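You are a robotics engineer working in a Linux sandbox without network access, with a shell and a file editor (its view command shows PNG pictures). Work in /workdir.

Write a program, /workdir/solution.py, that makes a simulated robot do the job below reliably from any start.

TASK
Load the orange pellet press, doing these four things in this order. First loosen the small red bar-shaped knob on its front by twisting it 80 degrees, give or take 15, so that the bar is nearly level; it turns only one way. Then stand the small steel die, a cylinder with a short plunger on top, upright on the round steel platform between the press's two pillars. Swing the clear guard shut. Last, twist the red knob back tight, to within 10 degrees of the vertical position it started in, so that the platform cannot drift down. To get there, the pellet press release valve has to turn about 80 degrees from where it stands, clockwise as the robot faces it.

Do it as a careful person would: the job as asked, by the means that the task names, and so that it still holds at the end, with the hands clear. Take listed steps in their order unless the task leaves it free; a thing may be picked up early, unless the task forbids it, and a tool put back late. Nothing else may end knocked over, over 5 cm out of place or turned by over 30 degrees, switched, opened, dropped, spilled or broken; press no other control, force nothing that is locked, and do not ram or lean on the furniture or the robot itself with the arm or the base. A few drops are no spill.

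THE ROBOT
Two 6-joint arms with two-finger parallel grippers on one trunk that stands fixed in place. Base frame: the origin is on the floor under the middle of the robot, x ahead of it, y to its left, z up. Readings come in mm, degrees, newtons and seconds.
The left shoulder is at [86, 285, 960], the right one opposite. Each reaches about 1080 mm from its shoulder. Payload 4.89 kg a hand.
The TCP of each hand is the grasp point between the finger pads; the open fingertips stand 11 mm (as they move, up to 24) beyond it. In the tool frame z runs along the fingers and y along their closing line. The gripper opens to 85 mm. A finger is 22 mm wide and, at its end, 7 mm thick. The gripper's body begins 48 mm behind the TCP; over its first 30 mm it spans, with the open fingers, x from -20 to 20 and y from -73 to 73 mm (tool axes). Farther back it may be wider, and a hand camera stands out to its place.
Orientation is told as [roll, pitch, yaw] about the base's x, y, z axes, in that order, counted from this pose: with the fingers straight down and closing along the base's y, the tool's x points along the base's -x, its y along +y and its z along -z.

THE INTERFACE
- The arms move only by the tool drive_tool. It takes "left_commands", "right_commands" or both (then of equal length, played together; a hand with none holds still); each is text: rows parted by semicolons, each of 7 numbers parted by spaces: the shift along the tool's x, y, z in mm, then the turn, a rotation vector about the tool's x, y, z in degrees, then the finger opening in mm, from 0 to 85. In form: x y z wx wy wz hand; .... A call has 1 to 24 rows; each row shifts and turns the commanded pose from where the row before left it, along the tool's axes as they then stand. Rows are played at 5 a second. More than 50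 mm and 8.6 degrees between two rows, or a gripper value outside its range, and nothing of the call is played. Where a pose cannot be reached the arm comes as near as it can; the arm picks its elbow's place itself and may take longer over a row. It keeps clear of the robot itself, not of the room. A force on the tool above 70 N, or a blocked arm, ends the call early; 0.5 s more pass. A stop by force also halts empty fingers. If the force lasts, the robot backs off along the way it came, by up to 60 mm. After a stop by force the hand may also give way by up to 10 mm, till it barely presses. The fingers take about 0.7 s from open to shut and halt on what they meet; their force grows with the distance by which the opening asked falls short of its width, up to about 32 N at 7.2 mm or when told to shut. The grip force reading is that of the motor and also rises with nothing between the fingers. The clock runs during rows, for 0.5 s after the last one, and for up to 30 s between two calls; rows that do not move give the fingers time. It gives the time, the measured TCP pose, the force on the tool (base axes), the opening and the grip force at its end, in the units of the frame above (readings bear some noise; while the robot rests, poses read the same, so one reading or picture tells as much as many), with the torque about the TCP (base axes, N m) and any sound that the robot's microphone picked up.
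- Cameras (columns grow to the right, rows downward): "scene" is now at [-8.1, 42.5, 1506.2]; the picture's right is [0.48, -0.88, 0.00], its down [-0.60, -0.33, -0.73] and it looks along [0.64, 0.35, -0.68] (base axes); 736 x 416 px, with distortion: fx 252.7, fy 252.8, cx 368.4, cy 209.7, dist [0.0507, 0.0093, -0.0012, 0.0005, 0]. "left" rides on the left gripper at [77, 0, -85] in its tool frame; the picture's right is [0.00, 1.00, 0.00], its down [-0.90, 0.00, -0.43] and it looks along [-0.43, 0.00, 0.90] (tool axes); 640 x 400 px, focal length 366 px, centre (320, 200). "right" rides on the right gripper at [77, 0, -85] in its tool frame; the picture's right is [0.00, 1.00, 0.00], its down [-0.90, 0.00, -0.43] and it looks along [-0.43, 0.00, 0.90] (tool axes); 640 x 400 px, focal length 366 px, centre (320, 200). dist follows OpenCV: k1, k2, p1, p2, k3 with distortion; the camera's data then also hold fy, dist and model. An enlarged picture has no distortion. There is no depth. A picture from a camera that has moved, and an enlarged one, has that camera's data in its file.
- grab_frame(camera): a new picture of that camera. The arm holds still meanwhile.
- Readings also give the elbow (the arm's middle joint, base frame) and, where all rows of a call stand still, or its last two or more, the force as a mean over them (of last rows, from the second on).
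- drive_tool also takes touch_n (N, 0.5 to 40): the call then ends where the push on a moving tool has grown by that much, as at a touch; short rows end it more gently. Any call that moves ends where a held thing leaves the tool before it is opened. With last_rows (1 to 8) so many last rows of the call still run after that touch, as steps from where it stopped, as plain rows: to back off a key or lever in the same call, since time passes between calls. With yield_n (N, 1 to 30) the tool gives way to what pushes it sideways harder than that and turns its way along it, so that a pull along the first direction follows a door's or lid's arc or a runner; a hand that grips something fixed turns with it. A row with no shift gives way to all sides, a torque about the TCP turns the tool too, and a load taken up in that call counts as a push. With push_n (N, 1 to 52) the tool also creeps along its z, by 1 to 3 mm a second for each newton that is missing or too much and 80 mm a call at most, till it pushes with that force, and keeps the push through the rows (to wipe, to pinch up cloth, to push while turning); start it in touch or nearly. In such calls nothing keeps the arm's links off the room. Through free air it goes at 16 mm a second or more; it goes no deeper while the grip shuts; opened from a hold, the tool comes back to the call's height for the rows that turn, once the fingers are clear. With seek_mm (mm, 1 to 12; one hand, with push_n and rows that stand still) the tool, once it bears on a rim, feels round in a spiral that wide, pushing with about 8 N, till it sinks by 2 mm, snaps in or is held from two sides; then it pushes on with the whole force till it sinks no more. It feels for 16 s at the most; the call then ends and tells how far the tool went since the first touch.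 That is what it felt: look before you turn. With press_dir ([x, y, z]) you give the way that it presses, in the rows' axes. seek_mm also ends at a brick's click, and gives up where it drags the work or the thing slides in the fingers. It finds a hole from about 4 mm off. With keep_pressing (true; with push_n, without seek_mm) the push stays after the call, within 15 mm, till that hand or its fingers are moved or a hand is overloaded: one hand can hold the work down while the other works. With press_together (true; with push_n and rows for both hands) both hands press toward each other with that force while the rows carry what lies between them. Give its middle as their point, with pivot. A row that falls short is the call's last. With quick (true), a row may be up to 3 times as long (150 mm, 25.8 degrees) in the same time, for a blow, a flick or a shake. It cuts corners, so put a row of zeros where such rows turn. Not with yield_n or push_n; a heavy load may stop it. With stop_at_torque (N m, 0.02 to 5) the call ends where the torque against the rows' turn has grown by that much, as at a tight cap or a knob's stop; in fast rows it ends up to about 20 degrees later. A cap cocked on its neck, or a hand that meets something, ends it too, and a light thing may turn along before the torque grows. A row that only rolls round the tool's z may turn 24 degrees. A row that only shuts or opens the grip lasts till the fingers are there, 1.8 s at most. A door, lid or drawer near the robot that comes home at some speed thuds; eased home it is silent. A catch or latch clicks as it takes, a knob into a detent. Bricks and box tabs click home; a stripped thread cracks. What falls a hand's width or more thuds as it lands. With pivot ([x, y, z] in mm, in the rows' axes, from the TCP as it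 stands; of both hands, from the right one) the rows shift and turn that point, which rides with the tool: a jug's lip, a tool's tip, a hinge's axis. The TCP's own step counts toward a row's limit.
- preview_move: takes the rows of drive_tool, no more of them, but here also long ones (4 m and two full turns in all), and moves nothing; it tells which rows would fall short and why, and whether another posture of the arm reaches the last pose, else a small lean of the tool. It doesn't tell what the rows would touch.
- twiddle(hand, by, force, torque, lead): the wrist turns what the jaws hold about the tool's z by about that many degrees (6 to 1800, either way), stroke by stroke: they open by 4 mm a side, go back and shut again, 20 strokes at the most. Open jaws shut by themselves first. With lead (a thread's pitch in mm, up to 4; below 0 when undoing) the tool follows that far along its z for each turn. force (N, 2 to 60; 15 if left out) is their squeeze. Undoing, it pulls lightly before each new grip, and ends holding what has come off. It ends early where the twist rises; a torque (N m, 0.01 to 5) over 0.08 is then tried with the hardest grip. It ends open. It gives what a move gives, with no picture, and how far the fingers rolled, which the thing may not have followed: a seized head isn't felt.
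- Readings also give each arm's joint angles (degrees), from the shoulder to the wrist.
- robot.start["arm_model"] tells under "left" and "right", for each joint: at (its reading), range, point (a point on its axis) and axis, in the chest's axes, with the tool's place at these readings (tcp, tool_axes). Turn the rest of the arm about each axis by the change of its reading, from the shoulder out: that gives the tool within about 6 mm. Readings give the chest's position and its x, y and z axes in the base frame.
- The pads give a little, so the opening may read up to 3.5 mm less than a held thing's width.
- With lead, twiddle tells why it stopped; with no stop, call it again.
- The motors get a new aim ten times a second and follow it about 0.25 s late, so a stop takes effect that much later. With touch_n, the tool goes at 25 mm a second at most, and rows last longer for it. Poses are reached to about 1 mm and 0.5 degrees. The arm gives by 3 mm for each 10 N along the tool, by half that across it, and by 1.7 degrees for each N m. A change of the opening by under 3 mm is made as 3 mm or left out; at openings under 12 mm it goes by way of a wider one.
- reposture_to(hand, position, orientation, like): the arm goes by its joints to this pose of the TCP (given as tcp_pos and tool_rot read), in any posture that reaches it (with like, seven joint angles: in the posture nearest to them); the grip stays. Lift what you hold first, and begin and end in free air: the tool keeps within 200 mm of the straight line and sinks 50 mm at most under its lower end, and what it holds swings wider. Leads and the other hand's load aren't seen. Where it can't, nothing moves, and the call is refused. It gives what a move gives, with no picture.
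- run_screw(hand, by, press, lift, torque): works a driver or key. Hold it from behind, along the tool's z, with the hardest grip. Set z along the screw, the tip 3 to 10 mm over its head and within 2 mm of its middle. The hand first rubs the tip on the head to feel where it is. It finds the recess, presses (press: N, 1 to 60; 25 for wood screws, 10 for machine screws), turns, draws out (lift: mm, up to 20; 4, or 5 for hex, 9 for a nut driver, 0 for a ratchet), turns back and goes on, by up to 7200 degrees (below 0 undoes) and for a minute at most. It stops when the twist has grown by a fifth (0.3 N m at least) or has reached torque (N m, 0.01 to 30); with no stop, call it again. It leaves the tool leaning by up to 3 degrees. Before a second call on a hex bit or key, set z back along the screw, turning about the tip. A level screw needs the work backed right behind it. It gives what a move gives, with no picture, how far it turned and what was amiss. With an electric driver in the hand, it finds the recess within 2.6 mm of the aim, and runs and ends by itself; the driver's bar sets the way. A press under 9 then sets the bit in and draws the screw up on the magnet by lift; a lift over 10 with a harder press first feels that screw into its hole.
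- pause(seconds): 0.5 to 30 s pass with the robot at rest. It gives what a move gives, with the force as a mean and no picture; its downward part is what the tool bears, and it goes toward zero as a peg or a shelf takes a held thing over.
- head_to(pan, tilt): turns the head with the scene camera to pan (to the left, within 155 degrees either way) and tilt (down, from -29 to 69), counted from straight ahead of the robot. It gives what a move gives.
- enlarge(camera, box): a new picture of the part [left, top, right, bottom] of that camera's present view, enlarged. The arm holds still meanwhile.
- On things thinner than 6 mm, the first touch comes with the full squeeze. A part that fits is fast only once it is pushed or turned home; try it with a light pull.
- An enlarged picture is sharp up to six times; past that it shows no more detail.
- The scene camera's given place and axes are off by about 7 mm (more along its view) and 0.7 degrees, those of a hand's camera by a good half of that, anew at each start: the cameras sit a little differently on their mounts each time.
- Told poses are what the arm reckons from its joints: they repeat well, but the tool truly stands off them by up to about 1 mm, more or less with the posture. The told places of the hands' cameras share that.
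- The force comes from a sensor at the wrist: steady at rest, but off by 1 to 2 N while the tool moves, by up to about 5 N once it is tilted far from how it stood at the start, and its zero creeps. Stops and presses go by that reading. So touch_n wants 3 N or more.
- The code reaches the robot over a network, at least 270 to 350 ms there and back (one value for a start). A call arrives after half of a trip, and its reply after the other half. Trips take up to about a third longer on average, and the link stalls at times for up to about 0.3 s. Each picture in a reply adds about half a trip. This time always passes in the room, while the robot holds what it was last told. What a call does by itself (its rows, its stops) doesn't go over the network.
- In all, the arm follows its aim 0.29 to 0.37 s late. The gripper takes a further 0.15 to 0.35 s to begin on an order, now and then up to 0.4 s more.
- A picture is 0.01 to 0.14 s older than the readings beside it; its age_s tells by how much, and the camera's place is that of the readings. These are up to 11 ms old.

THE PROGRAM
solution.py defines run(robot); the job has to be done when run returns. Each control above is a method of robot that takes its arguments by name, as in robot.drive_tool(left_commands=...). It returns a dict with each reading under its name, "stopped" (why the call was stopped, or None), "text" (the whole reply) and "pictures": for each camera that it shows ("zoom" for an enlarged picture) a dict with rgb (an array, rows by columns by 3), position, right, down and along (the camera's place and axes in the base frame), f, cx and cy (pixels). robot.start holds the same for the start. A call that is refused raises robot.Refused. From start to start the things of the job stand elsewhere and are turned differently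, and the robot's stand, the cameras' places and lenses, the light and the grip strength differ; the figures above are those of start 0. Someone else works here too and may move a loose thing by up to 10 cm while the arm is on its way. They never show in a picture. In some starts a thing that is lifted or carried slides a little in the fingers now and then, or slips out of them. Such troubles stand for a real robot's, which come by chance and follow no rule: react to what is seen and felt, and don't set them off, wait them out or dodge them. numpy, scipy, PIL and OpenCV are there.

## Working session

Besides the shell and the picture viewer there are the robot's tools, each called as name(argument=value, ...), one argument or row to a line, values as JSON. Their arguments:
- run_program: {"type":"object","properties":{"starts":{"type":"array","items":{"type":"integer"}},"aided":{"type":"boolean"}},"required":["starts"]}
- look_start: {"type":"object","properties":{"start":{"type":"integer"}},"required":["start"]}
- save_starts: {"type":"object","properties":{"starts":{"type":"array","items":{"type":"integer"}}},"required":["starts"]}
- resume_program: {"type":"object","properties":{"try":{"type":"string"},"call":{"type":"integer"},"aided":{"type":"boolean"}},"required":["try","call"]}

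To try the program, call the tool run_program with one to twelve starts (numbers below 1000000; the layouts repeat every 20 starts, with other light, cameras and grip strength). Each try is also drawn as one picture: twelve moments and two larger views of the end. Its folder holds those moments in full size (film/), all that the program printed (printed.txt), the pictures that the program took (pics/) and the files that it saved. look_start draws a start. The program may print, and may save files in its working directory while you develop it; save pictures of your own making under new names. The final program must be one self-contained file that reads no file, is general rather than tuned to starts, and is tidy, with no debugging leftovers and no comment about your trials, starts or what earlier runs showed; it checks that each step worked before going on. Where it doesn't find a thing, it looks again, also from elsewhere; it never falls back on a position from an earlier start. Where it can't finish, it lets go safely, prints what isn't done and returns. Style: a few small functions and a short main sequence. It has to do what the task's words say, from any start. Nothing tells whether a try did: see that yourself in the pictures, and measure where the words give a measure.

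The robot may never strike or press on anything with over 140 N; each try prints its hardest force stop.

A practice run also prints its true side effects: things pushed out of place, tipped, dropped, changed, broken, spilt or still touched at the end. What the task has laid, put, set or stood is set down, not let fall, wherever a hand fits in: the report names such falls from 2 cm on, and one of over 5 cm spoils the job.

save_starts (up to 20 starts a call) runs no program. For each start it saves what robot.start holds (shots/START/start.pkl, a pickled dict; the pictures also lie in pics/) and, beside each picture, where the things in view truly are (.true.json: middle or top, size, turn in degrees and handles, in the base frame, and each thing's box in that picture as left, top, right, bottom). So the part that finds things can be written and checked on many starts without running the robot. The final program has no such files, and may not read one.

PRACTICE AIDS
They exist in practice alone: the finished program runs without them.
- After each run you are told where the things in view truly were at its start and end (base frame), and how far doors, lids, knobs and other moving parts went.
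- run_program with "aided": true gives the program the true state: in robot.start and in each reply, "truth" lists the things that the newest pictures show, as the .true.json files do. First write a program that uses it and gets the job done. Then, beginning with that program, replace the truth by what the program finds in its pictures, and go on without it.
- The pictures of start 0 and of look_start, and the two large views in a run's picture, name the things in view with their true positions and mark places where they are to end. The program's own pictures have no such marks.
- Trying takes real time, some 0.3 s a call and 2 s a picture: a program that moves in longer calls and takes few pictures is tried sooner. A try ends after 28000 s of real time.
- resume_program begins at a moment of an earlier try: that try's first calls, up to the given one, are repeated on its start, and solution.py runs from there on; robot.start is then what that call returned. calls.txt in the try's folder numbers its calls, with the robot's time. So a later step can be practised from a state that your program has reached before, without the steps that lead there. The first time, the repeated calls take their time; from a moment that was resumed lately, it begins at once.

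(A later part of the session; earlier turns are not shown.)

View /tmp/m0.png

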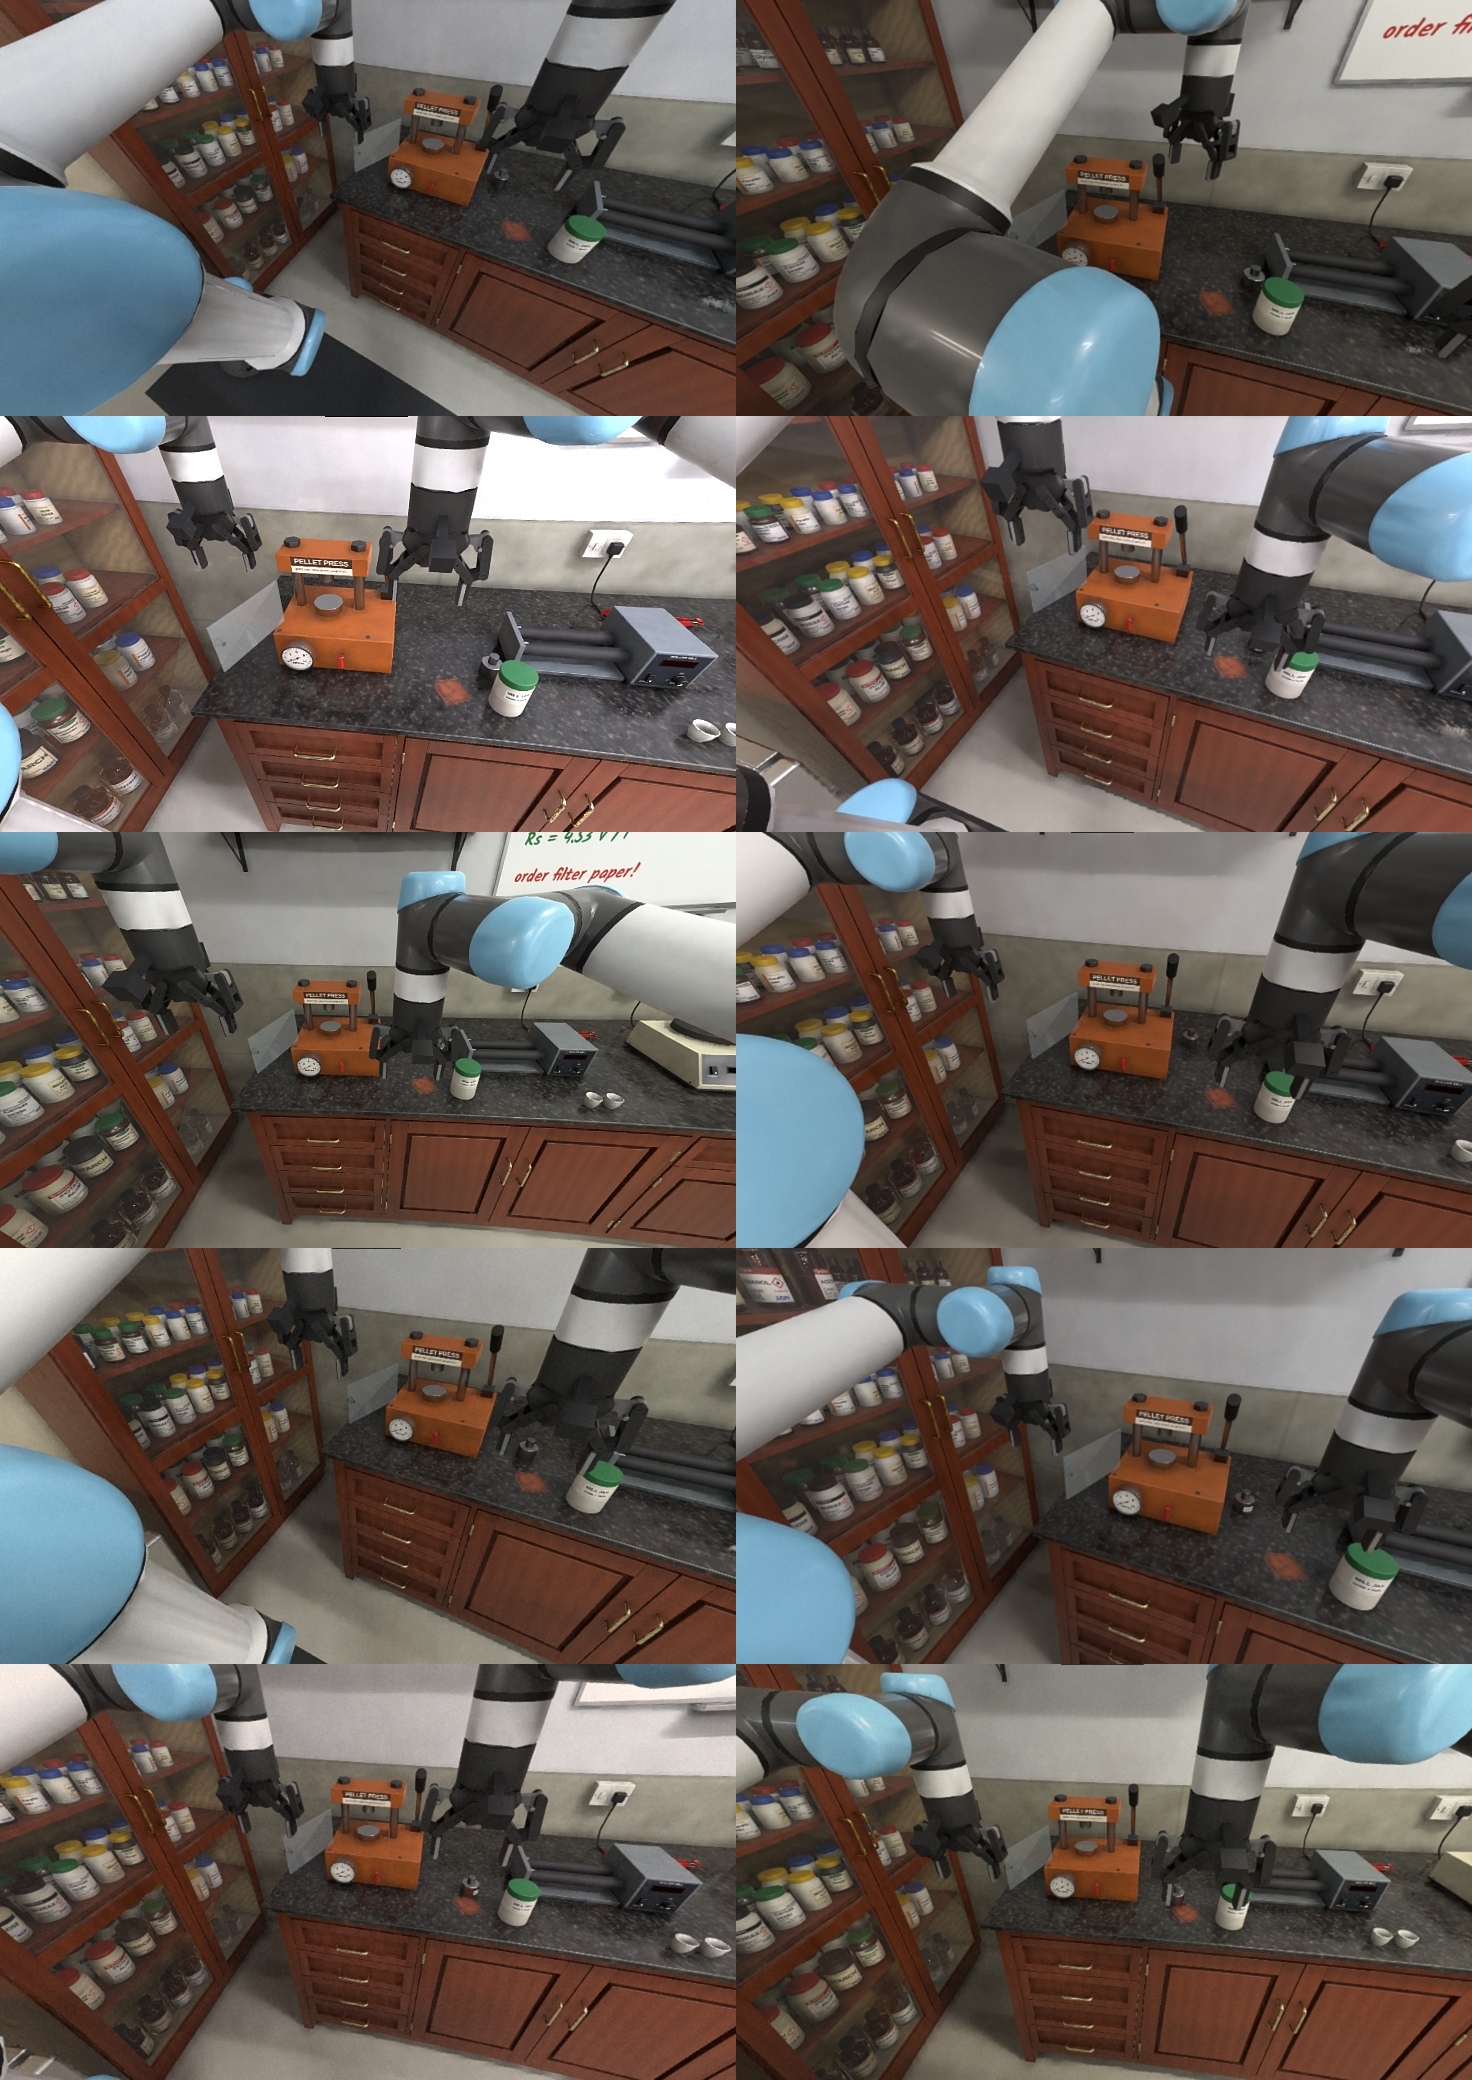

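View /tmp/m1.png

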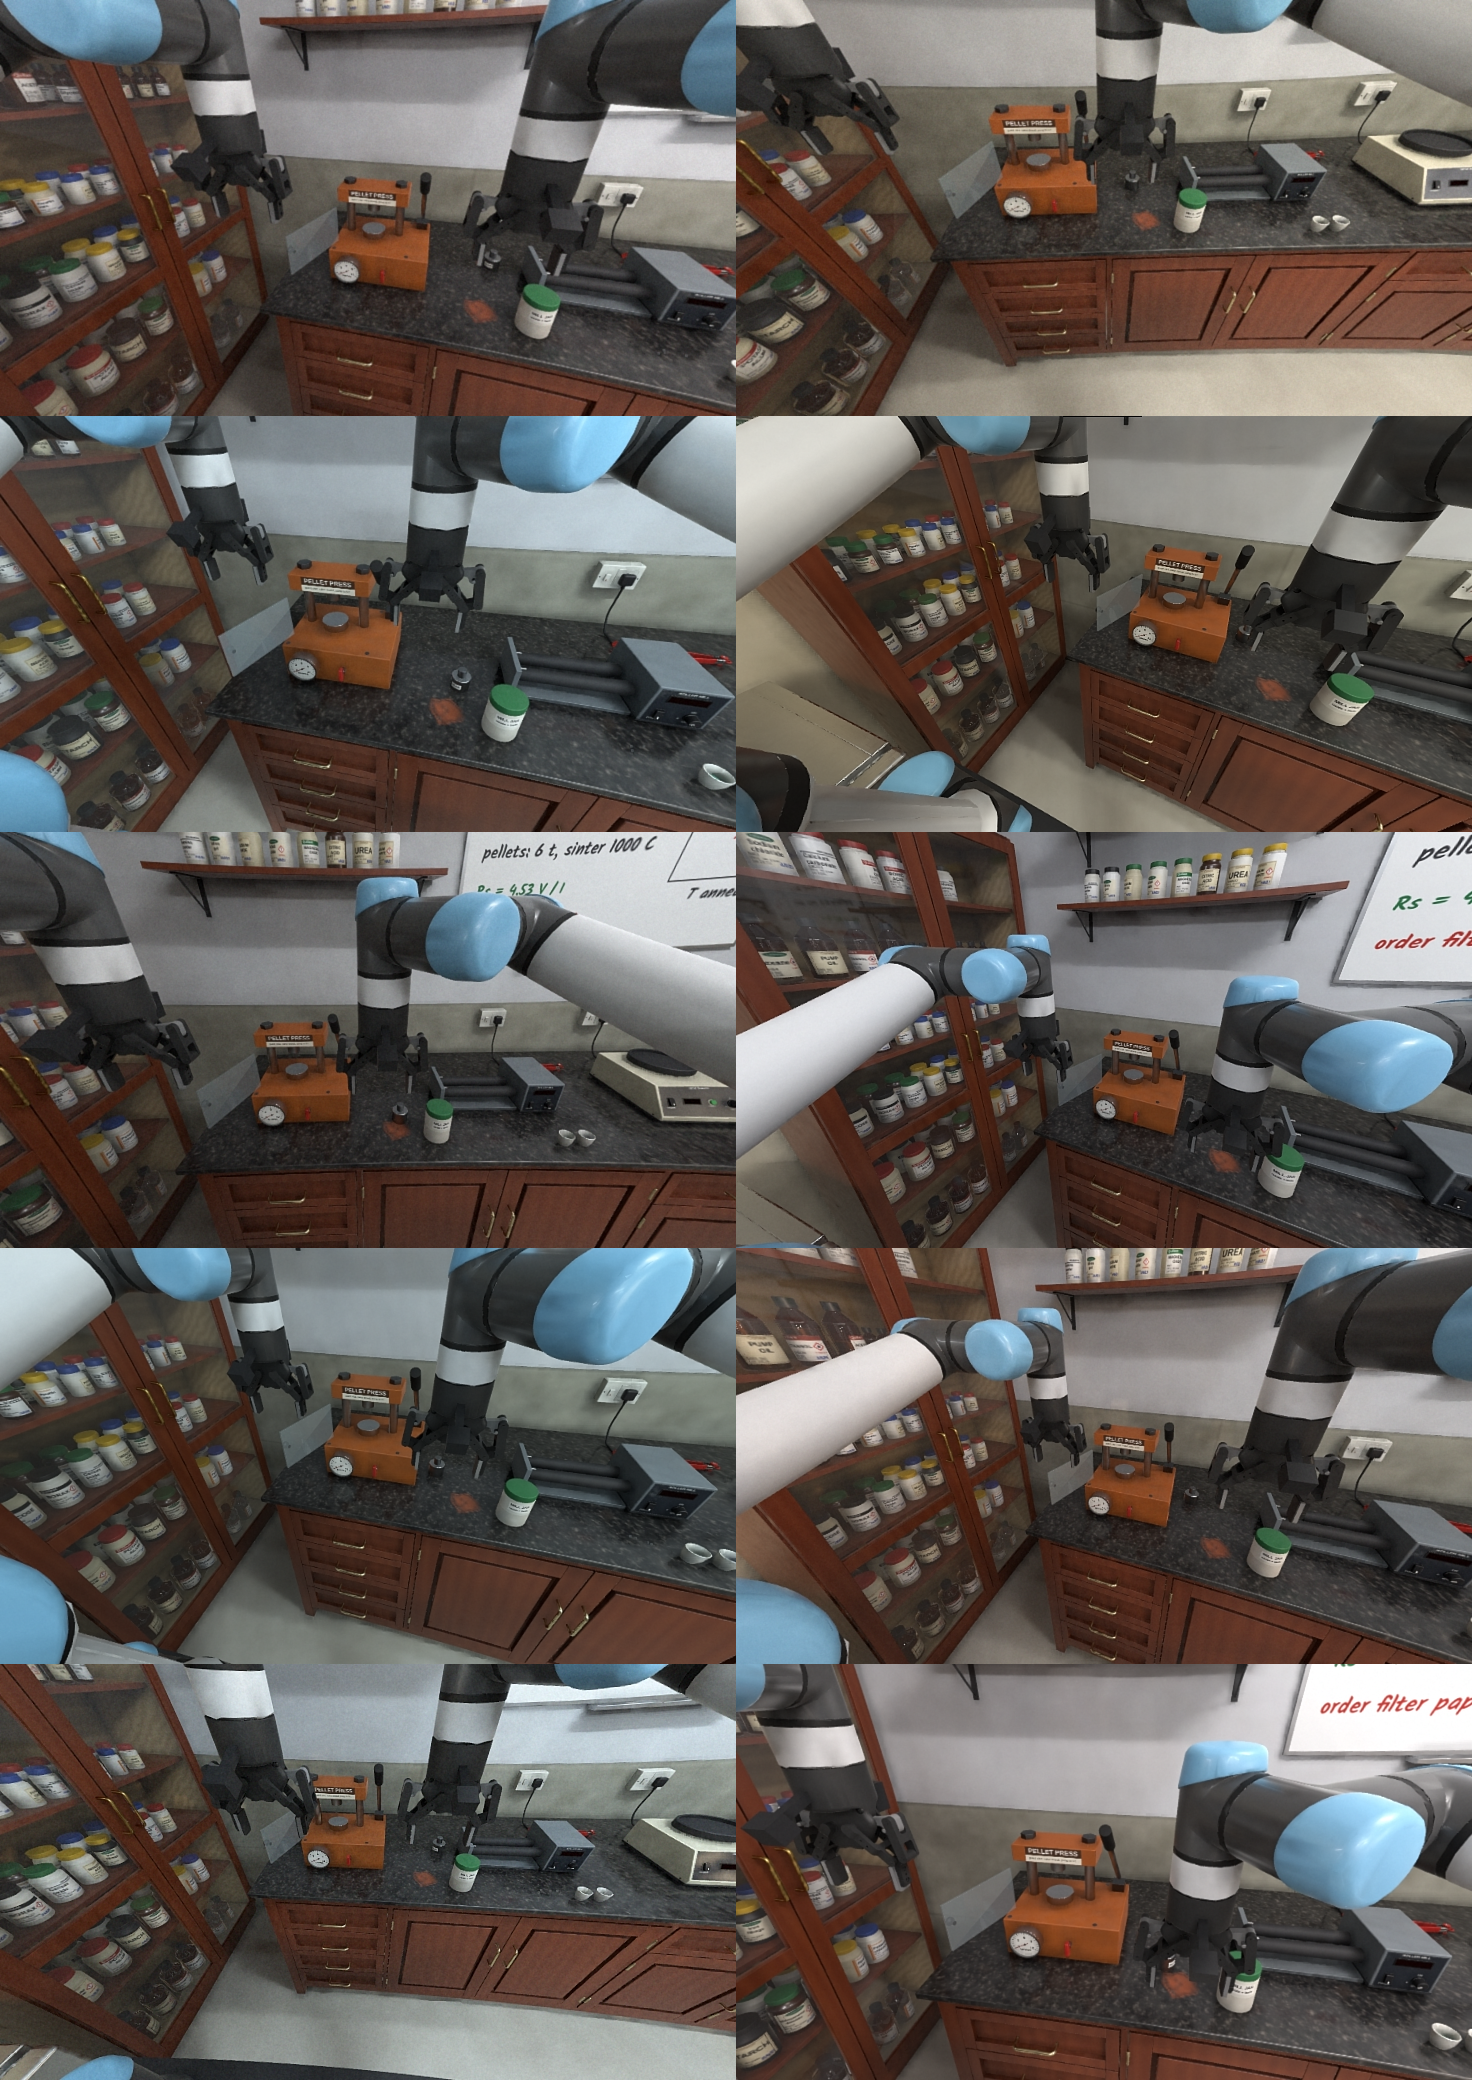

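```bash
mkdir -p /workdir/dev; cd /workdir/dev; cat > lib.py <<'EOF'
import numpy as np, cv2, pickle
from scipy.spatial.transform import Rotation as Rot
SIDE = {"left": 1, "right": -1}
UP = np.array([0., 0., 1.])
DOWN_AXES = np.diag([-1., 1., -1.])
LO = np.array([-170, -95, 0, 2, -66, -170, -175.]); HI = np.array([170, 112, 0, 164, 273, 170, 175.])
def axes_of(rpy): return Rot.from_euler("xyz", rpy, degrees=True).as_matrix() @ DOWN_AXES
def rpy_of(R): return Rot.from_matrix(R @ DOWN_AXES).as_euler("xyz", degrees=True)
def turn(axis, deg): return Rot.from_rotvec(np.asarray(axis, float) * deg, degrees=True).as_matrix()
def aim(heading, dip, roll=0):
    """tool pointing along heading, dipped; camera on top at roll 0"""
    base = np.array([[0, 0, 1.], [0, -1, 0], [1, 0, 0]])
    return turn(UP, heading) @ turn([0, 1, 0], dip) @ base @ turn(UP, roll)
def fk(hand, q):
    s = SIDE[hand]; j1, j2, _, j4, j5, j6, j7 = np.radians(q)
    h = -s * j1
    er = np.array([np.cos(h), np.sin(h), 0]); et = np.array([-np.sin(h), np.cos(h), 0])
    b = np.array([60, 420. * s, 960])
    el = b + 425 * (np.sin(j2) * er + np.cos(j2) * UP)
    w1 = el + 392 * (np.sin(j2 + j4) * er + np.cos(j2 + j4) * UP)
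    ph = j2 + j4 - j5
    a6 = np.cos(ph) * er - np.sin(ph) * UP; d = -np.sin(ph) * er - np.cos(ph) * UP
    w2 = w1 - s * 134 * et; wc = w2 + 100 * a6
    z = d * np.sin(j6) - s * et * np.cos(j6)
    x = -a6 * np.cos(j7) + s * np.cross(z, a6) * np.sin(j7)
    return wc + 242 * z, np.column_stack([x, np.cross(z, x), z]), dict(b=b, el=el, w1=w1, w2=w2, wc=wc, et=et)
def ik(hand, p, R, flip):
    s = SIDE[hand]; z = R[:, 2]
    wc = np.asarray(p) - 242 * z - [60, 420 * s, 960]
    D = np.hypot(*wc[:2])
    if D < 140: return None
    h = np.arctan2(wc[1], wc[0]) + s * np.arcsin(134 / D)
    er = np.array([np.cos(h), np.sin(h), 0]); et = np.array([-np.sin(h), np.cos(h), 0])
    j6 = flip * np.arccos(np.clip(-s * z @ et, -1, 1))
    ph = np.arctan2(-flip * z @ er, -flip * z[2])
    a6 = np.cos(ph) * er - np.sin(ph) * UP
    w1 = wc - 100 * a6; r, u = w1 @ er, w1[2]
    c = (r * r + u * u - 425**2 - 392**2) / (2 * 425 * 392)
    if abs(c) > 1: return None
    j4 = np.arccos(c); j2 = np.arctan2(r, u) - np.arctan2(392 * np.sin(j4), 425 + 392 * c)
    j5 = (j2 + j4 - ph + np.radians(76)) % (2 * np.pi) - np.radians(76)
    j7 = np.arctan2(R[:, 0] @ (s * np.cross(z, a6)), -R[:, 0] @ a6)
    return np.degrees([-s * h, j2, 0, j4, j5, j6, j7])
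class Rig:
    def __init__(self, robot):
        self.robot = robot; self.now = dict(robot.start)
        self.opening = {h: self.now[h + "_grip_width"] for h in SIDE}
    def call(self, name, **kw):
        r = getattr(self.robot, name)(**kw); self.now.update(r); return r
    def pose(self, h): return np.array(self.now[h + "_tcp_pos"], float), axes_of(self.now[h + "_tool_rot"])
    def rows(self, h, poses, opening, step=40, ang=8):
        p, R = self.pose(h); rows = []
        for p1, R1 in poses:
            p1 = np.asarray(p1, float); w = Rot.from_matrix(R.T @ R1).as_rotvec(degrees=True)
            n = max(1, int(np.ceil(max(np.linalg.norm(p1 - p) / step, np.linalg.norm(w) / ang))))
            for _ in range(n):
                rows.append([*(R.T @ (p1 - p) / n), *(w / n), opening]); R = R @ turn(w / n, 1)
            p, R = p1, R1
        return rows
    def drive(self, h, poses, opening=None, step=40, ang=8, still=0, **kw):
        if opening is not None: self.opening[h] = opening
        o = min(85, self.opening[h])
        rows = self.rows(h, poses, o, step, ang) + [[0] * 6 + [o]] * still
        for i in range(0, len(rows), 24):
            r = self.call("drive_tool", **{h + "_commands": "; ".join(" ".join(f"{v:.3f}" for v in row) for row in rows[i:i + 24])}, **kw)
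            if r["stopped"]: break
        return r
    def repost(self, h, p, R, flip):
        q = ik(h, p, R, flip)
        return self.call("reposture_to", hand=h, position=[float(v) for v in p], orientation=[float(v) for v in rpy_of(R)], like=[float(v) for v in q])
def brief(r, h):
    print({k.replace(h + "_", ""): r[k] for k in r if k.startswith(h) and "elbow" not in k}, "t", r.get("time"), "stopped", r["stopped"], list(r.get("pictures", {})))
EOF
python3 - <<'EOF'
import sys; sys.path.insert(0,'/workdir/dev')
from lib import *
np.set_printoptions(precision=1,suppress=True)
for i in [0,1,5]:
    s=pickle.load(open(f'/workdir/shots/{i}/start.pkl','rb'))
    for h in SIDE:
        q=s[h+'_joint angles']; p,R,_=fk(h,q)
        print(p,s[h+'_tcp_pos'],rpy_of(R),ik(h,p,R,1),q, ik(h,p,R,-1))
for p,R in [((450,250,1200),aim(0,30)),((550,230,1050),aim(0,0)),((640,190,940),aim(0,5)),((744,190,910),aim(0,0)),((900,250,1020),aim(0,20))]:
    print(ik('left',p,R,-1),ik('left',p,R,1), rpy_of(R))
EOF
cat > e1.py <<'EOF'
def run(robot):
    g = Rig(robot)
    r = g.repost("left", (450, 250, 1200), aim(0, 25), -1); print(r["text"])
    r = g.drive("left", [((550, 250, 1080), aim(0, -5))]); print(r["text"]); print(list(r["pictures"]))
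    r = g.call("grab_frame", camera="left"); print(r["text"])
    r = g.call("enlarge", camera="left", box=[200, 20, 440, 170]); print(r["text"]); print({k: v for k, v in r["pictures"]["zoom"].items() if k != "rgb"}, r["pictures"]["zoom"]["rgb"].shape)
    r = g.drive("left", [((660, 190, 935), aim(0, 5))]); brief(r, "left")
    r = g.drive("left", [((600, 250, 1040), aim(0, 0)), ((760, 250, 1030), aim(0, -5))]); brief(r, "left")
    r = g.drive("left", [((500, 300, 1150), aim(0, 10))]); brief(r, "left")
    r = g.repost("right", (450, -150, 1250), aim(20, 35), -1); brief(r, "right")
    r = g.drive("right", [((650, -120, 1100), aim(10, 10))]); brief(r, "right")
    r = g.drive("right", [((860, -60, 960), aim(15, 25))]); brief(r, "right")
    r = g.drive("right", [((750, -100, 1120), aim(15, 10)), ((760, -80, 1120), aim(65, 0))]); brief(r, "right")
    r = g.drive("right", [((640, 60, 960), aim(55, 5))]); brief(r, "right")
EOF
cat lib.py e1.py > ../solution.py
```

```text
[ 432.8  356.6 1219.9] [432.9, 356.0, 1219.9] [-0.   0.   0.1] [-11.1 -17.3   0.   93.1  75.8  90.  -11. ] [-11.1, -17.3, 0.0, 93.1, 75.8, 90.0, -11.0] [-11.1   9.5   0.   68.3 257.8 -90.  169. ]
[ 387.4  -13.2 1265.9] [387.7, -13.3, 1266.3] [-0.1  0.1 -0. ] [36.3  4.5  0.  67.  71.4 90.  36.3] [36.3, 4.5, 0.0, 67.0, 71.4, 90.0, 36.3] [  36.3   45.4    0.     5.2  230.4  -90.  -143.7]
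[ 350.   437.9 1307.9] [350.1, 438.0, 1307.6] [ 0.1 -0.1 -0. ] [-31.  -24.7   0.   83.4  58.8  90.  -31. ] [-31.0, -24.7, 0.0, 83.4, 58.8, 90.0, -31.0] [-31.    0.2   0.   64.8 245.2 -90.  149. ]
[ 386.7   36.6 1214.5] [386.5, 37.1, 1214.5] [-0.2 -0.1 -0.1] [40.7  8.3  0.  70.5 78.7 90.2 40.8] [40.7, 8.3, 0.0, 70.5, 78.7, 90.2, 40.8] [  40.7   48.2    0.     8.9  237.   -90.2 -139.2]
[ 516.1  419.7 1245.6] [516.6, 419.6, 1245.6] [-0.1  0.1  0. ] [-17.1  -5.6   0.   80.1  74.4  89.9 -17.1] [-17.1, -5.6, 0.0, 80.1, 74.4, 89.9, -17.1] [-17.1  23.5   0.   46.  249.4 -89.9 162.9]
[ 372.7 -107.  1240.6] [372.8, -107.0, 1240.3] [0. 0. 0.] [27.4 -7.7  0.  82.7 75.  90.  27.4] [27.4, -7.7, 0.0, 82.7, 75.0, 90.0, 27.4] [  27.4   20.7    0.    50.7  251.4  -90.  -152.6]
[ 10.6 -17.9   0.  101.6 -36.7 -99.1   5.3] [  10.6  -31.9    0.   134.6  162.3   99.1 -174.7] [  0.  60. 180.]
[  12.1   -4.4    0.   131.    36.6 -102.1   -0. ] [  12.1   28.4    0.   139.8  258.2  102.1 -180. ] [180.  90.   0.]
[  15.1   19.7    0.   120.1   44.6 -105.     1.3] [  15.1   47.3    0.   123.   255.2  105.  -178.7] [  0.  85. 180.]
[  11.9   33.4    0.   107.7   51.1 -101.9   -0. ] [  11.9   58.2    0.   104.2  252.4  101.9 -180. ] [180.  90.   0.]
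[  3.3  40.1   0.   62.9  -7.  -93.1   1.1] [   3.3   43.6    0.    87.8  201.3   93.1 -178.9] [  0.  70. 180.]<sys>:0: UserWarning: Gimbal lock detected. Setting third angle to zero since it is not possible to uniquely determine all angles.
```

run_program(
  starts=[0],
  aided=true,
)

```text
start 0: the program ran to its end; ended at 31 s after 12 calls; force stops 0; side effects: none; picture: runs/002_start0/film.png
truly, at the start (base frame, mm): pellet press release valve middle [749.0, 190.0, 910.0], turned to 0.0 degrees (shut 0.0, open 90.0); filled pellet die middle [966.0, -26.0, 872.0], turned 93.0 degrees; pellet press ram top [900.0, 250.0, 998.0], turned -90.0 degrees; pellet press guard middle [720.0, 403.0, 1040.0], turned to 110.0 degrees (shut 0.0, open 110.0); pellet press gauge needle middle [742.0, 314.0, 909.0], turned to -0.0 degrees (shut 0.0, open 245.0); pellet press pump lever middle [814.0, 80.0, 1178.0], turned to -0.0 degrees (shut 0.0, open 32.0)
truly, at the end (base frame, mm): pellet press release valve middle [749.0, 190.0, 910.0], turned to 0.0 degrees (shut 0.0, open 90.0); filled pellet die middle [966.0, -26.0, 872.0], turned 93.0 degrees; pellet press ram top [900.0, 250.0, 998.0], turned -90.0 degrees; pellet press guard middle [720.0, 403.0, 1040.0], turned to 110.0 degrees (shut 0.0, open 110.0); pellet press gauge needle middle [742.0, 314.0, 909.0], turned to -0.0 degrees (shut 0.0, open 245.0); pellet press pump lever middle [814.0, 80.0, 1178.0], turned to -0.0 degrees (shut 0.0, open 32.0); pellet press middle [887.0, 215.0, 1013.0], turned -90.0 degrees; milling jar middle [700.0, -250.0, 910.0], turned -90.0 degrees; pellet press ram middle [900.0, 250.0, 985.0], slid to -0.0 (shut 0.0, open 16.0); die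 plunger middle [966.0, -26.0, 907.0], slid to 0.0 (shut 0.0, open 4.0); powder bench first top drawer middle [797.0, 246.0, 677.0], slid to 0.0 (shut 0.0, open 370.0)
truly, parts that move: pellet press release valve turns from 0 (shut) to 90 (open) degrees: 0 at the start, 0 to 0 on the way, 0 at the end; pellet press guard turns from 0 (shut) to 110 (open) degrees: 110 at the start, 110 to 110 on the way, 110 at the end; pellet press gauge needle turns from 0 (shut) to 245 (open) degrees: -0 at the start, -0 to -0 on the way, -0 at the end; pellet press pump lever turns from 0 (shut) to 32 (open) degrees: -0 at the start, -0 to -0 on the way, -0 at the end; pellet press ram slides from 0 (shut) to 16 (open) mm: -0 at the start, -0 to -0 on the way, -0 at the end; powder bench first top drawer slides from 0 (shut) to 370 (open) mm: 0 at the start, 0 to 0 on the way, 0 at the end; die plunger slides from 0 (shut) to 4 (open) mm: 0 at the start, 0 to 0 on the way, 0 at the end; powder bench first upper drawer slides from 0 (shut) to 370 (open) mm: 0 at the start, 0 to 0 on the way, 0 at the end
180.0], 'contact_force': [-3.9, -3.6, -2.5], 'torque': [0.04, -0.34, 0.46], 'grip_width': 85.1, 'finger_force': 0.0, 'joint angles': [14.4, 22.0, 0.0, 117.7, 44.7, -104.4, 1.2], "left joints allow a turn about the tool's z of": [170.0, -170.0]} t 9.8 stopped None []
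{'tcp_pos': [760.1, 249.5, 1029.1], 'tool_rot': [179.7, 85.3, -0.4], 'contact_force': [-4.6, -4.5, -2.5], 'torque': [-0.05, -0.25, 0.59], 'grip_width': 85.1, 'finger_force': 0.2, 'joint angles': [4.4, 21.7, 0.0, 107.2, 43.6, -94.3, -0.3], "left joints allow a turn about the tool's z of": [170.0, -170.0]} t 12.7 stopped None []
{'tcp_pos': [500.3, 299.9, 1149.3], 'tool_rot': [-0.2, 80.2, 179.7], 'contact_force': [-3.4, -3.4, -2.5], 'torque': [0.11, -0.36, 0.44], 'grip_width': 85.1, 'finger_force': 0.1, 'joint angles': [-4.1, -24.8, 0.0, 123.1, -1.5, -85.9, -0.8], "left joints allow a turn about the tool's z of": [170.0, -170.0]} t 15.3 stopped None []
{'tcp_pos': [449.7, -150.3, 1250.2], 'tool_rot': [0.3, 55.0, -159.8], 'contact_force': [1.4, -0.4, -0.5], 'torque': [0.06, 0.04, 0.08], 'grip_width': 85.1, 'finger_force': 0.0, 'joint angles': [17.0, -9.5, 0.0, 86.0, -48.5, -87.7, -1.8]} t 20.0 stopped None []
{'tcp_pos': [649.6, -119.0, 1099.6], 'tool_rot': [-0.1, 80.0, -169.8], 'contact_force': [0.0, 0.5, -1.1], 'torque': [0.02, -0.2, -0.1], 'grip_width': 85.1, 'finger_force': 0.1, 'joint angles': [18.3, 9.4, 0.0, 101.4, 10.7, -97.9, 1.4], "right joints allow a turn about the tool's z of": [170.0, -170.0]} t 22.6 stopped None []
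{'tcp_pos': [860.5, -60.6, 960.0], 'tool_rot': [0.1, 64.8, -165.1], 'contact_force': [1.0, 0.1, -0.6], 'torque': [0.03, -0.05, -0.01], 'grip_width': 85.1, 'finger_force': 0.0, 'joint angles': [15.6, 47.0, 0.0, 57.2, -11.0, -90.8, 0.3], "right joints allow a turn about the tool's z of": [170.0, -170.0]} t 25.1 stopped None []
{'tcp_pos': [759.7, -80.2, 1119.8], 'tool_rot': [-157.7, 89.9, 87.0], 'contact_force': [-0.1, -1.0, -0.5], 'torque': [0.04, -0.04, -0.04], 'grip_width': 85.1, 'finger_force': 0.1, 'joint angles': [-1.3, 30.5, 0.0, 75.4, 16.2, -24.1, 0.4], "right joints allow a turn about the tool's z of": [170.0, -170.0]} t 28.5 stopped None []
{'tcp_pos': [640.1, 60.1, 960.2], 'tool_rot': [-1.3, 85.2, -126.1], 'contact_force': [-0.3, -0.3, -0.4], 'torque': [0.03, -0.06, -0.07], 'grip_width': 85.1, 'finger_force': 0.0, 'joint angles': [17.7, 30.2, 0.0, 99.0, 33.2, -52.6, -3.5], "right joints allow a turn about the tool's z of": [170.0, -170.0]} t 30.9 stopped None []
```

```bash
cd /workdir; ls runs runs/002_start0 runs/002_start0/pics; head -c 5000 runs/002_start0/printed.txt; cat runs/002_start0/calls.txt | cut -c1-200
```

```text
runs:
002_start0

runs/002_start0:
calls.txt
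film
film.png
pics
printed.txt
solution.py

runs/002_start0/pics:
000_left.json
000_left.png
000_right.json
000_right.png
000_scene.json
000_scene.png
004_left.json
004_left.png
005_zoom.json
005_zoom.png
time: 4.8
left_tcp_pos: [449.6, 250.1, 1199.6]
left_tool_rot: [-0.3, 65.1, 179.5]
left_contact_force: [-2.6, -2.2, -2.1]
left_torque: [0.16, -0.38, 0.23]
left_grip_width: 85.1
left_finger_force: 0.0
left_joint angles: [10.9, -20.5, 0.0, 105.5, -30.3, -99.7, 4.4]
left_elbow: [-87.0, 441.0, 1357.9]
right_tcp_pos: [387.7, -13.3, 1266.4]
right_tool_rot: [0.0, 0.0, 0.0]
right_contact_force: [0.7, 0.3, -0.4]
right_torque: [-0.03, 0.12, -0.02]
right_grip_width: 85.1
right_finger_force: 0.1
right_joint angles: [36.3, 4.5, 0.0, 67.0, 71.4, 90.0, 36.3]
right_elbow: [82.0, -394.7, 1384.2]
chest position: [0.0, 0.1, 960.0]
chest axes: [[1.0, 0.0, 0.0], [0.0, 1.0, 0.0], [0.0, 0.0, 1.0]]
head pan, tilt: [28.6, 43.1]
time: 6.8
left_tcp_pos: [550.6, 250.5, 1080.0]
left_tool_rot: [177.5, 85.1, -2.1]
left_contact_force: [-4.0, -4.2, -1.9]
left_torque: [-0.04, -0.17, 0.55]
left_grip_width: 85.1
left_finger_force: 0.0
left_joint angles: [8.1, -8.3, 0.0, 132.7, 39.3, -98.4, -0.5]
left_elbow: [-2.0, 422.1, 1381.2]
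right_tcp_pos: [388.0, -13.5, 1266.4]
right_tool_rot: [0.0, 0.0, 0.0]
right_contact_force: [0.6, 0.4, -0.4]
right_torque: [-0.04, 0.1, -0.01]
right_grip_width: 85.1
right_finger_force: 0.1
right_joint angles: [36.3, 4.5, 0.0, 67.0, 71.5, 90.0, 36.3]
right_elbow: [82.0, -394.7, 1384.2]
left joints allow a turn about the tool's z of: [170.0, -170.0]
chest position: [0.1, 0.1, 960.0]
chest axes: [[1.0, 0.0, 0.0], [0.0, 1.0, 0.0], [0.0, 0.0, 1.0]]
head pan, tilt: [28.6, 43.1]
[]
taken
2.67 times; it has an f, cx and cy of its own
{'position': array([ 460. ,  249.6, 1150. ]), 'right': array([ 0.0062, -1.    ,  0.0019]), 'down': array([-0.3511, -0.0039, -0.9363]), 'along': array([ 0.9363,  0.0051, -0.3511]), 'f': 977.0, 'cx': 320.0, 'cy': 480.0, 'age_s': 0.026} (400, 640, 3)
{'tcp_pos': [659.7, 189.8, 935.2], 'tool_rot': [0.0, 85.2, 180.0], 'contact_force': [-3.9, -3.6, -2.5], 'torque': [0.04, -0.34, 0.46], 'grip_width': 85.1, 'finger_force': 0.0, 'joint angles': [14.4, 22.0, 0.0, 117.7, 44.7, -104.4, 1.2], "left joints allow a turn about the tool's z of": [170.0, -170.0]} t 9.8 stopped None []
{'tcp_pos': [760.1, 249.5, 1029.1], 'tool_rot': [179.7, 85.3, -0.4], 'contact_force': [-4.6, -4.5, -2.5], 'torque': [-0.05, -0.25, 0.59], 'grip_width': 85.1, 'finger_force': 0.2, 'joint angles': [4.4, 21.7, 0.0, 107.2, 43.6, -94.3, -0.3], "left joints allow a turn about the tool's z of": [170.0, -170.0]} t 12.7 stopped None []
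{'tcp_pos': [500.3, 299.9, 1149.3], 'tool_rot': [-0.2, 80.2, 179.7], 'contact_force': [-3.4, -3.4, -2.5], 'torque': [0.11, -0.36, 0.44], 'grip_width': 85.1, 'finger_force': 0.1, 'joint angles': [-4.1, -24.8, 0.0, 123.1, -1.5, -85.9, -0.8], "left joints allow a turn about the tool's z of": [170.0, -170.0]} t 15.3 stopped None []
{'tcp_pos': [449.7, -150.3, 1250.2], 'tool_rot': [0.3, 55.0, -159.8], 'contact_force': [1.4, -0.4, -0.5], 'torque': [0.06, 0.04, 0.08], 'grip_width': 85.1, 'finger_force': 0.0, 'joint angles': [17.0, -9.5, 0.0, 86.0, -48.5, -87.7, -1.8]} t 20.0 stopped None []
{'tcp_pos': [649.6, -119.0, 1099.6], 'tool_rot': [-0.1, 80.0, -169.8], 'contact_force': [0.0, 0.5, -1.1], 'torque': [0.02, -0.2, -0.1], 'grip_width': 85.1, 'finger_force': 0.1, 'joint angles': [18.3, 9.4, 0.0, 101.4, 10.7, -97.9, 1.4], "right joints allow a turn about the tool's z of": [170.0, -170.0]} t 22.6 stopped None []
{'tcp_pos': [860.5, -60.6, 960.0], 'tool_rot': [0.1, 64.8, -165.1], 'contact_force': [1.0, 0.1, -0.6], 'torque': [0.03, -0.05, -0.01], 'grip_width': 85.1, 'finger_force': 0.0, 'joint angles': [15.6, 47.0, 0.0, 57.2, -11.0, -90.8, 0.3], "right joints allow a turn about the tool's z of": [170.0, -170.0]} t 25.1 stopped None []
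{'tcp_pos': [759.7, -80.2, 1119.8], 'tool_rot': [-157.7, 89.9, 87.0], 'contact_force': [-0.1, -1.0, -0.5], 'torque': [0.04, -0.04, -0.04], 'grip_width': 85.1, 'finger_force': 0.1, 'joint angles': [-1.3, 30.5, 0.0, 75.4, 16.2, -24.1, 0.4], "right joints allow a turn about the tool's z of": [170.0, -170.0]} t 28.5 stopped None []
{'tcp_pos': [640.1, 60.1, 960.2], 'tool_rot': [-1.3, 85.2, -126.1], 'contact_force': [-0.3, -0.3, -0.4], 'torque': [0.03, -0.06, -0.07], 'grip_width': 85.1, 'finger_force': 0.0, 'joint angles': [17.7, 30.2, 0.0, 99.0, 33.2, -52.6, -3.5], "right joints allow a turn about the tool's z of": [170.0, -170.0]} t 30.9 stopped None []
1 4.8 s reposture_to
2 6.8 s drive_tool
3 7.1 s grab_frame
4 7.6 s enlarge
5 9.8 s drive_tool
6 12.7 s drive_tool
7 15.3 s drive_tool
8 20.0 s reposture_to
9 22.6 s drive_tool
10 25.1 s drive_tool
11 28.5 s drive_tool
12 30.9 s drive_tool
```

```bash
cd /workdir/dev; cat > e1.py <<'EOF'
def run(robot):
    g = Rig(robot); log = []
    def snap(c):
        r = g.call("grab_frame", camera=c); log.append((c, r["pictures"][c], {k: v for k, v in g.now.items() if k not in ("pictures", "text")}))
    g.repost("left", (450, 250, 1200), aim(0, 25), -1)
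    g.drive("left", [((500, 250, 1080), aim(0, -12))]); snap("left")
    g.drive("left", [((660, 190, 935), aim(0, 5))]); snap("left")
    g.drive("left", [((600, 250, 1040), aim(0, 0)), ((740, 250, 1020), aim(0, -15))]); snap("left")
    g.drive("left", [((560, 260, 1100), aim(0, 0)), ((540, 300, 1020), aim(30, -10))]); snap("left")
    g.drive("left", [((400, 400, 1200), aim(0, 20))])
    g.repost("right", (450, -150, 1250), aim(20, 35), -1); snap("right")
    g.drive("right", [((650, -120, 1100), aim(10, 10))]); snap("right")
    g.drive("right", [((880, -55, 930), aim(18, 25))]); snap("right")
    g.drive("right", [((750, -100, 1120), aim(15, 10)), ((780, -80, 1070), aim(75, -10))]); snap("right")
    g.drive("right", [((700, -50, 1070), aim(60, 0)),((690, 70, 925), aim(65, 0))]); snap("right")
    g.drive("right", [((600, -100, 1100), aim(20, 10)), ((700, -150, 1150), aim(-20, 25))]); snap("right")
    pickle.dump(log, open("log.pkl", "wb"))
EOF
cat lib.py e1.py > ../solution.py
```

```text
(no output)
```

run_program(
  starts=[0],
  aided=true,
)

```text
start 0: the program ran to its end; ended at 43 s after 22 calls; force stops 0; side effects: none; picture: runs/003_start0/film.png
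truly, at the start (base frame, mm): pellet press release valve middle [749.0, 190.0, 910.0], turned to 0.0 degrees (shut 0.0, open 90.0); filled pellet die middle [966.0, -26.0, 872.0], turned 93.0 degrees; pellet press ram top [900.0, 250.0, 998.0], turned -90.0 degrees; pellet press guard middle [720.0, 403.0, 1040.0], turned to 110.0 degrees (shut 0.0, open 110.0); pellet press gauge needle middle [742.0, 314.0, 909.0], turned to -0.0 degrees (shut 0.0, open 245.0); pellet press pump lever middle [814.0, 80.0, 1178.0], turned to -0.0 degrees (shut 0.0, open 32.0)
truly, at the end (base frame, mm): pellet press release valve middle [749.0, 190.0, 910.0], turned to 0.0 degrees (shut 0.0, open 90.0); filled pellet die middle [966.0, -26.0, 872.0], turned 93.0 degrees; pellet press ram top [900.0, 250.0, 998.0], turned -90.0 degrees; pellet press guard middle [720.0, 403.0, 1040.0], turned to 110.0 degrees (shut 0.0, open 110.0); pellet press pump lever middle [814.0, 80.0, 1178.0], turned to -0.0 degrees (shut 0.0, open 32.0); milling jar middle [701.0, -250.0, 910.0], turned -89.0 degrees; die plunger middle [966.0, -26.0, 907.0], slid to 0.0 (shut 0.0, open 4.0); roller mill idler roller middle [864.0, -445.0, 905.0], turned to -0.0 degrees (shut 0.0, open 360.0); pellet press gauge needle middle [742.0, 314.0, 909.0], turned to -0.0 degrees (shut 0.0, open 245.0)
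truly, parts that move: pellet press release valve turns from 0 (shut) to 90 (open) degrees: 0 at the start, 0 to 0 on the way, 0 at the end; pellet press guard turns from 0 (shut) to 110 (open) degrees: 110 at the start, 110 to 110 on the way, 110 at the end; pellet press gauge needle turns from 0 (shut) to 245 (open) degrees: -0 at the start, -0 to -0 on the way, -0 at the end; pellet press pump lever turns from 0 (shut) to 32 (open) degrees: -0 at the start, -0 to -0 on the way, -0 at the end; pellet press ram slides from 0 (shut) to 16 (open) mm: -0 at the start, -0 to -0 on the way, -0 at the end; powder bench first top drawer slides from 0 (shut) to 370 (open) mm: 0 at the start, 0 to 0 on the way, 0 at the end; die plunger slides from 0 (shut) to 4 (open) mm: 0 at the start, 0 to 0 on the way, 0 at the end; powder bench first upper drawer slides from 0 (shut) to 370 (open) mm: 0 at the start, 0 to 0 on the way, 0 at the end
```

```bash
cd /workdir; ls runs/003_start0 runs/003_start0/pics | head -40; cat > dev/mont.py <<'EOF'
import sys,glob
from PIL import Image, ImageDraw
def mont(files,out,cols=2,scale=1.0):
    ims=[Image.open(f).convert('RGB') for f in files]
    w,h=int(640*scale),int(400*scale)
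    W=Image.new('RGB',(w*cols,h*((len(ims)+cols-1)//cols)))
    for j,(i,f) in enumerate(zip(ims,files)):
        i=i.resize((w,h),Image.LANCZOS); ImageDraw.Draw(i).text((3,3),'/'.join(f.split('/')[-3::2]),fill=(255,255,0))
        W.paste(i,(w*(j%cols),h*(j//cols)))
    W.save(out)
if __name__=='__main__':
    mont(sys.argv[4:],sys.argv[1],int(sys.argv[2]),float(sys.argv[3]))
EOF
F=$(ls runs/003_start0/pics/*.png | grep -v 000_); python3 dev/mont.py /tmp/a.png 2 1 $F
```

```text
runs/003_start0:
calls.txt
film
film.png
log.pkl
pics
printed.txt
solution.py

runs/003_start0/pics:
000_left.json
000_left.png
000_right.json
000_right.png
000_scene.json
000_scene.png
004_left.json
004_left.png
006_left.json
006_left.png
009_left.json
009_left.png
011_left.json
011_left.png
015_right.json
015_right.png
018_right.json
018_right.png
021_right.json
021_right.png
023_right.json
023_right.png
026_right.json
026_right.png
028_right.json
028_right.png
```

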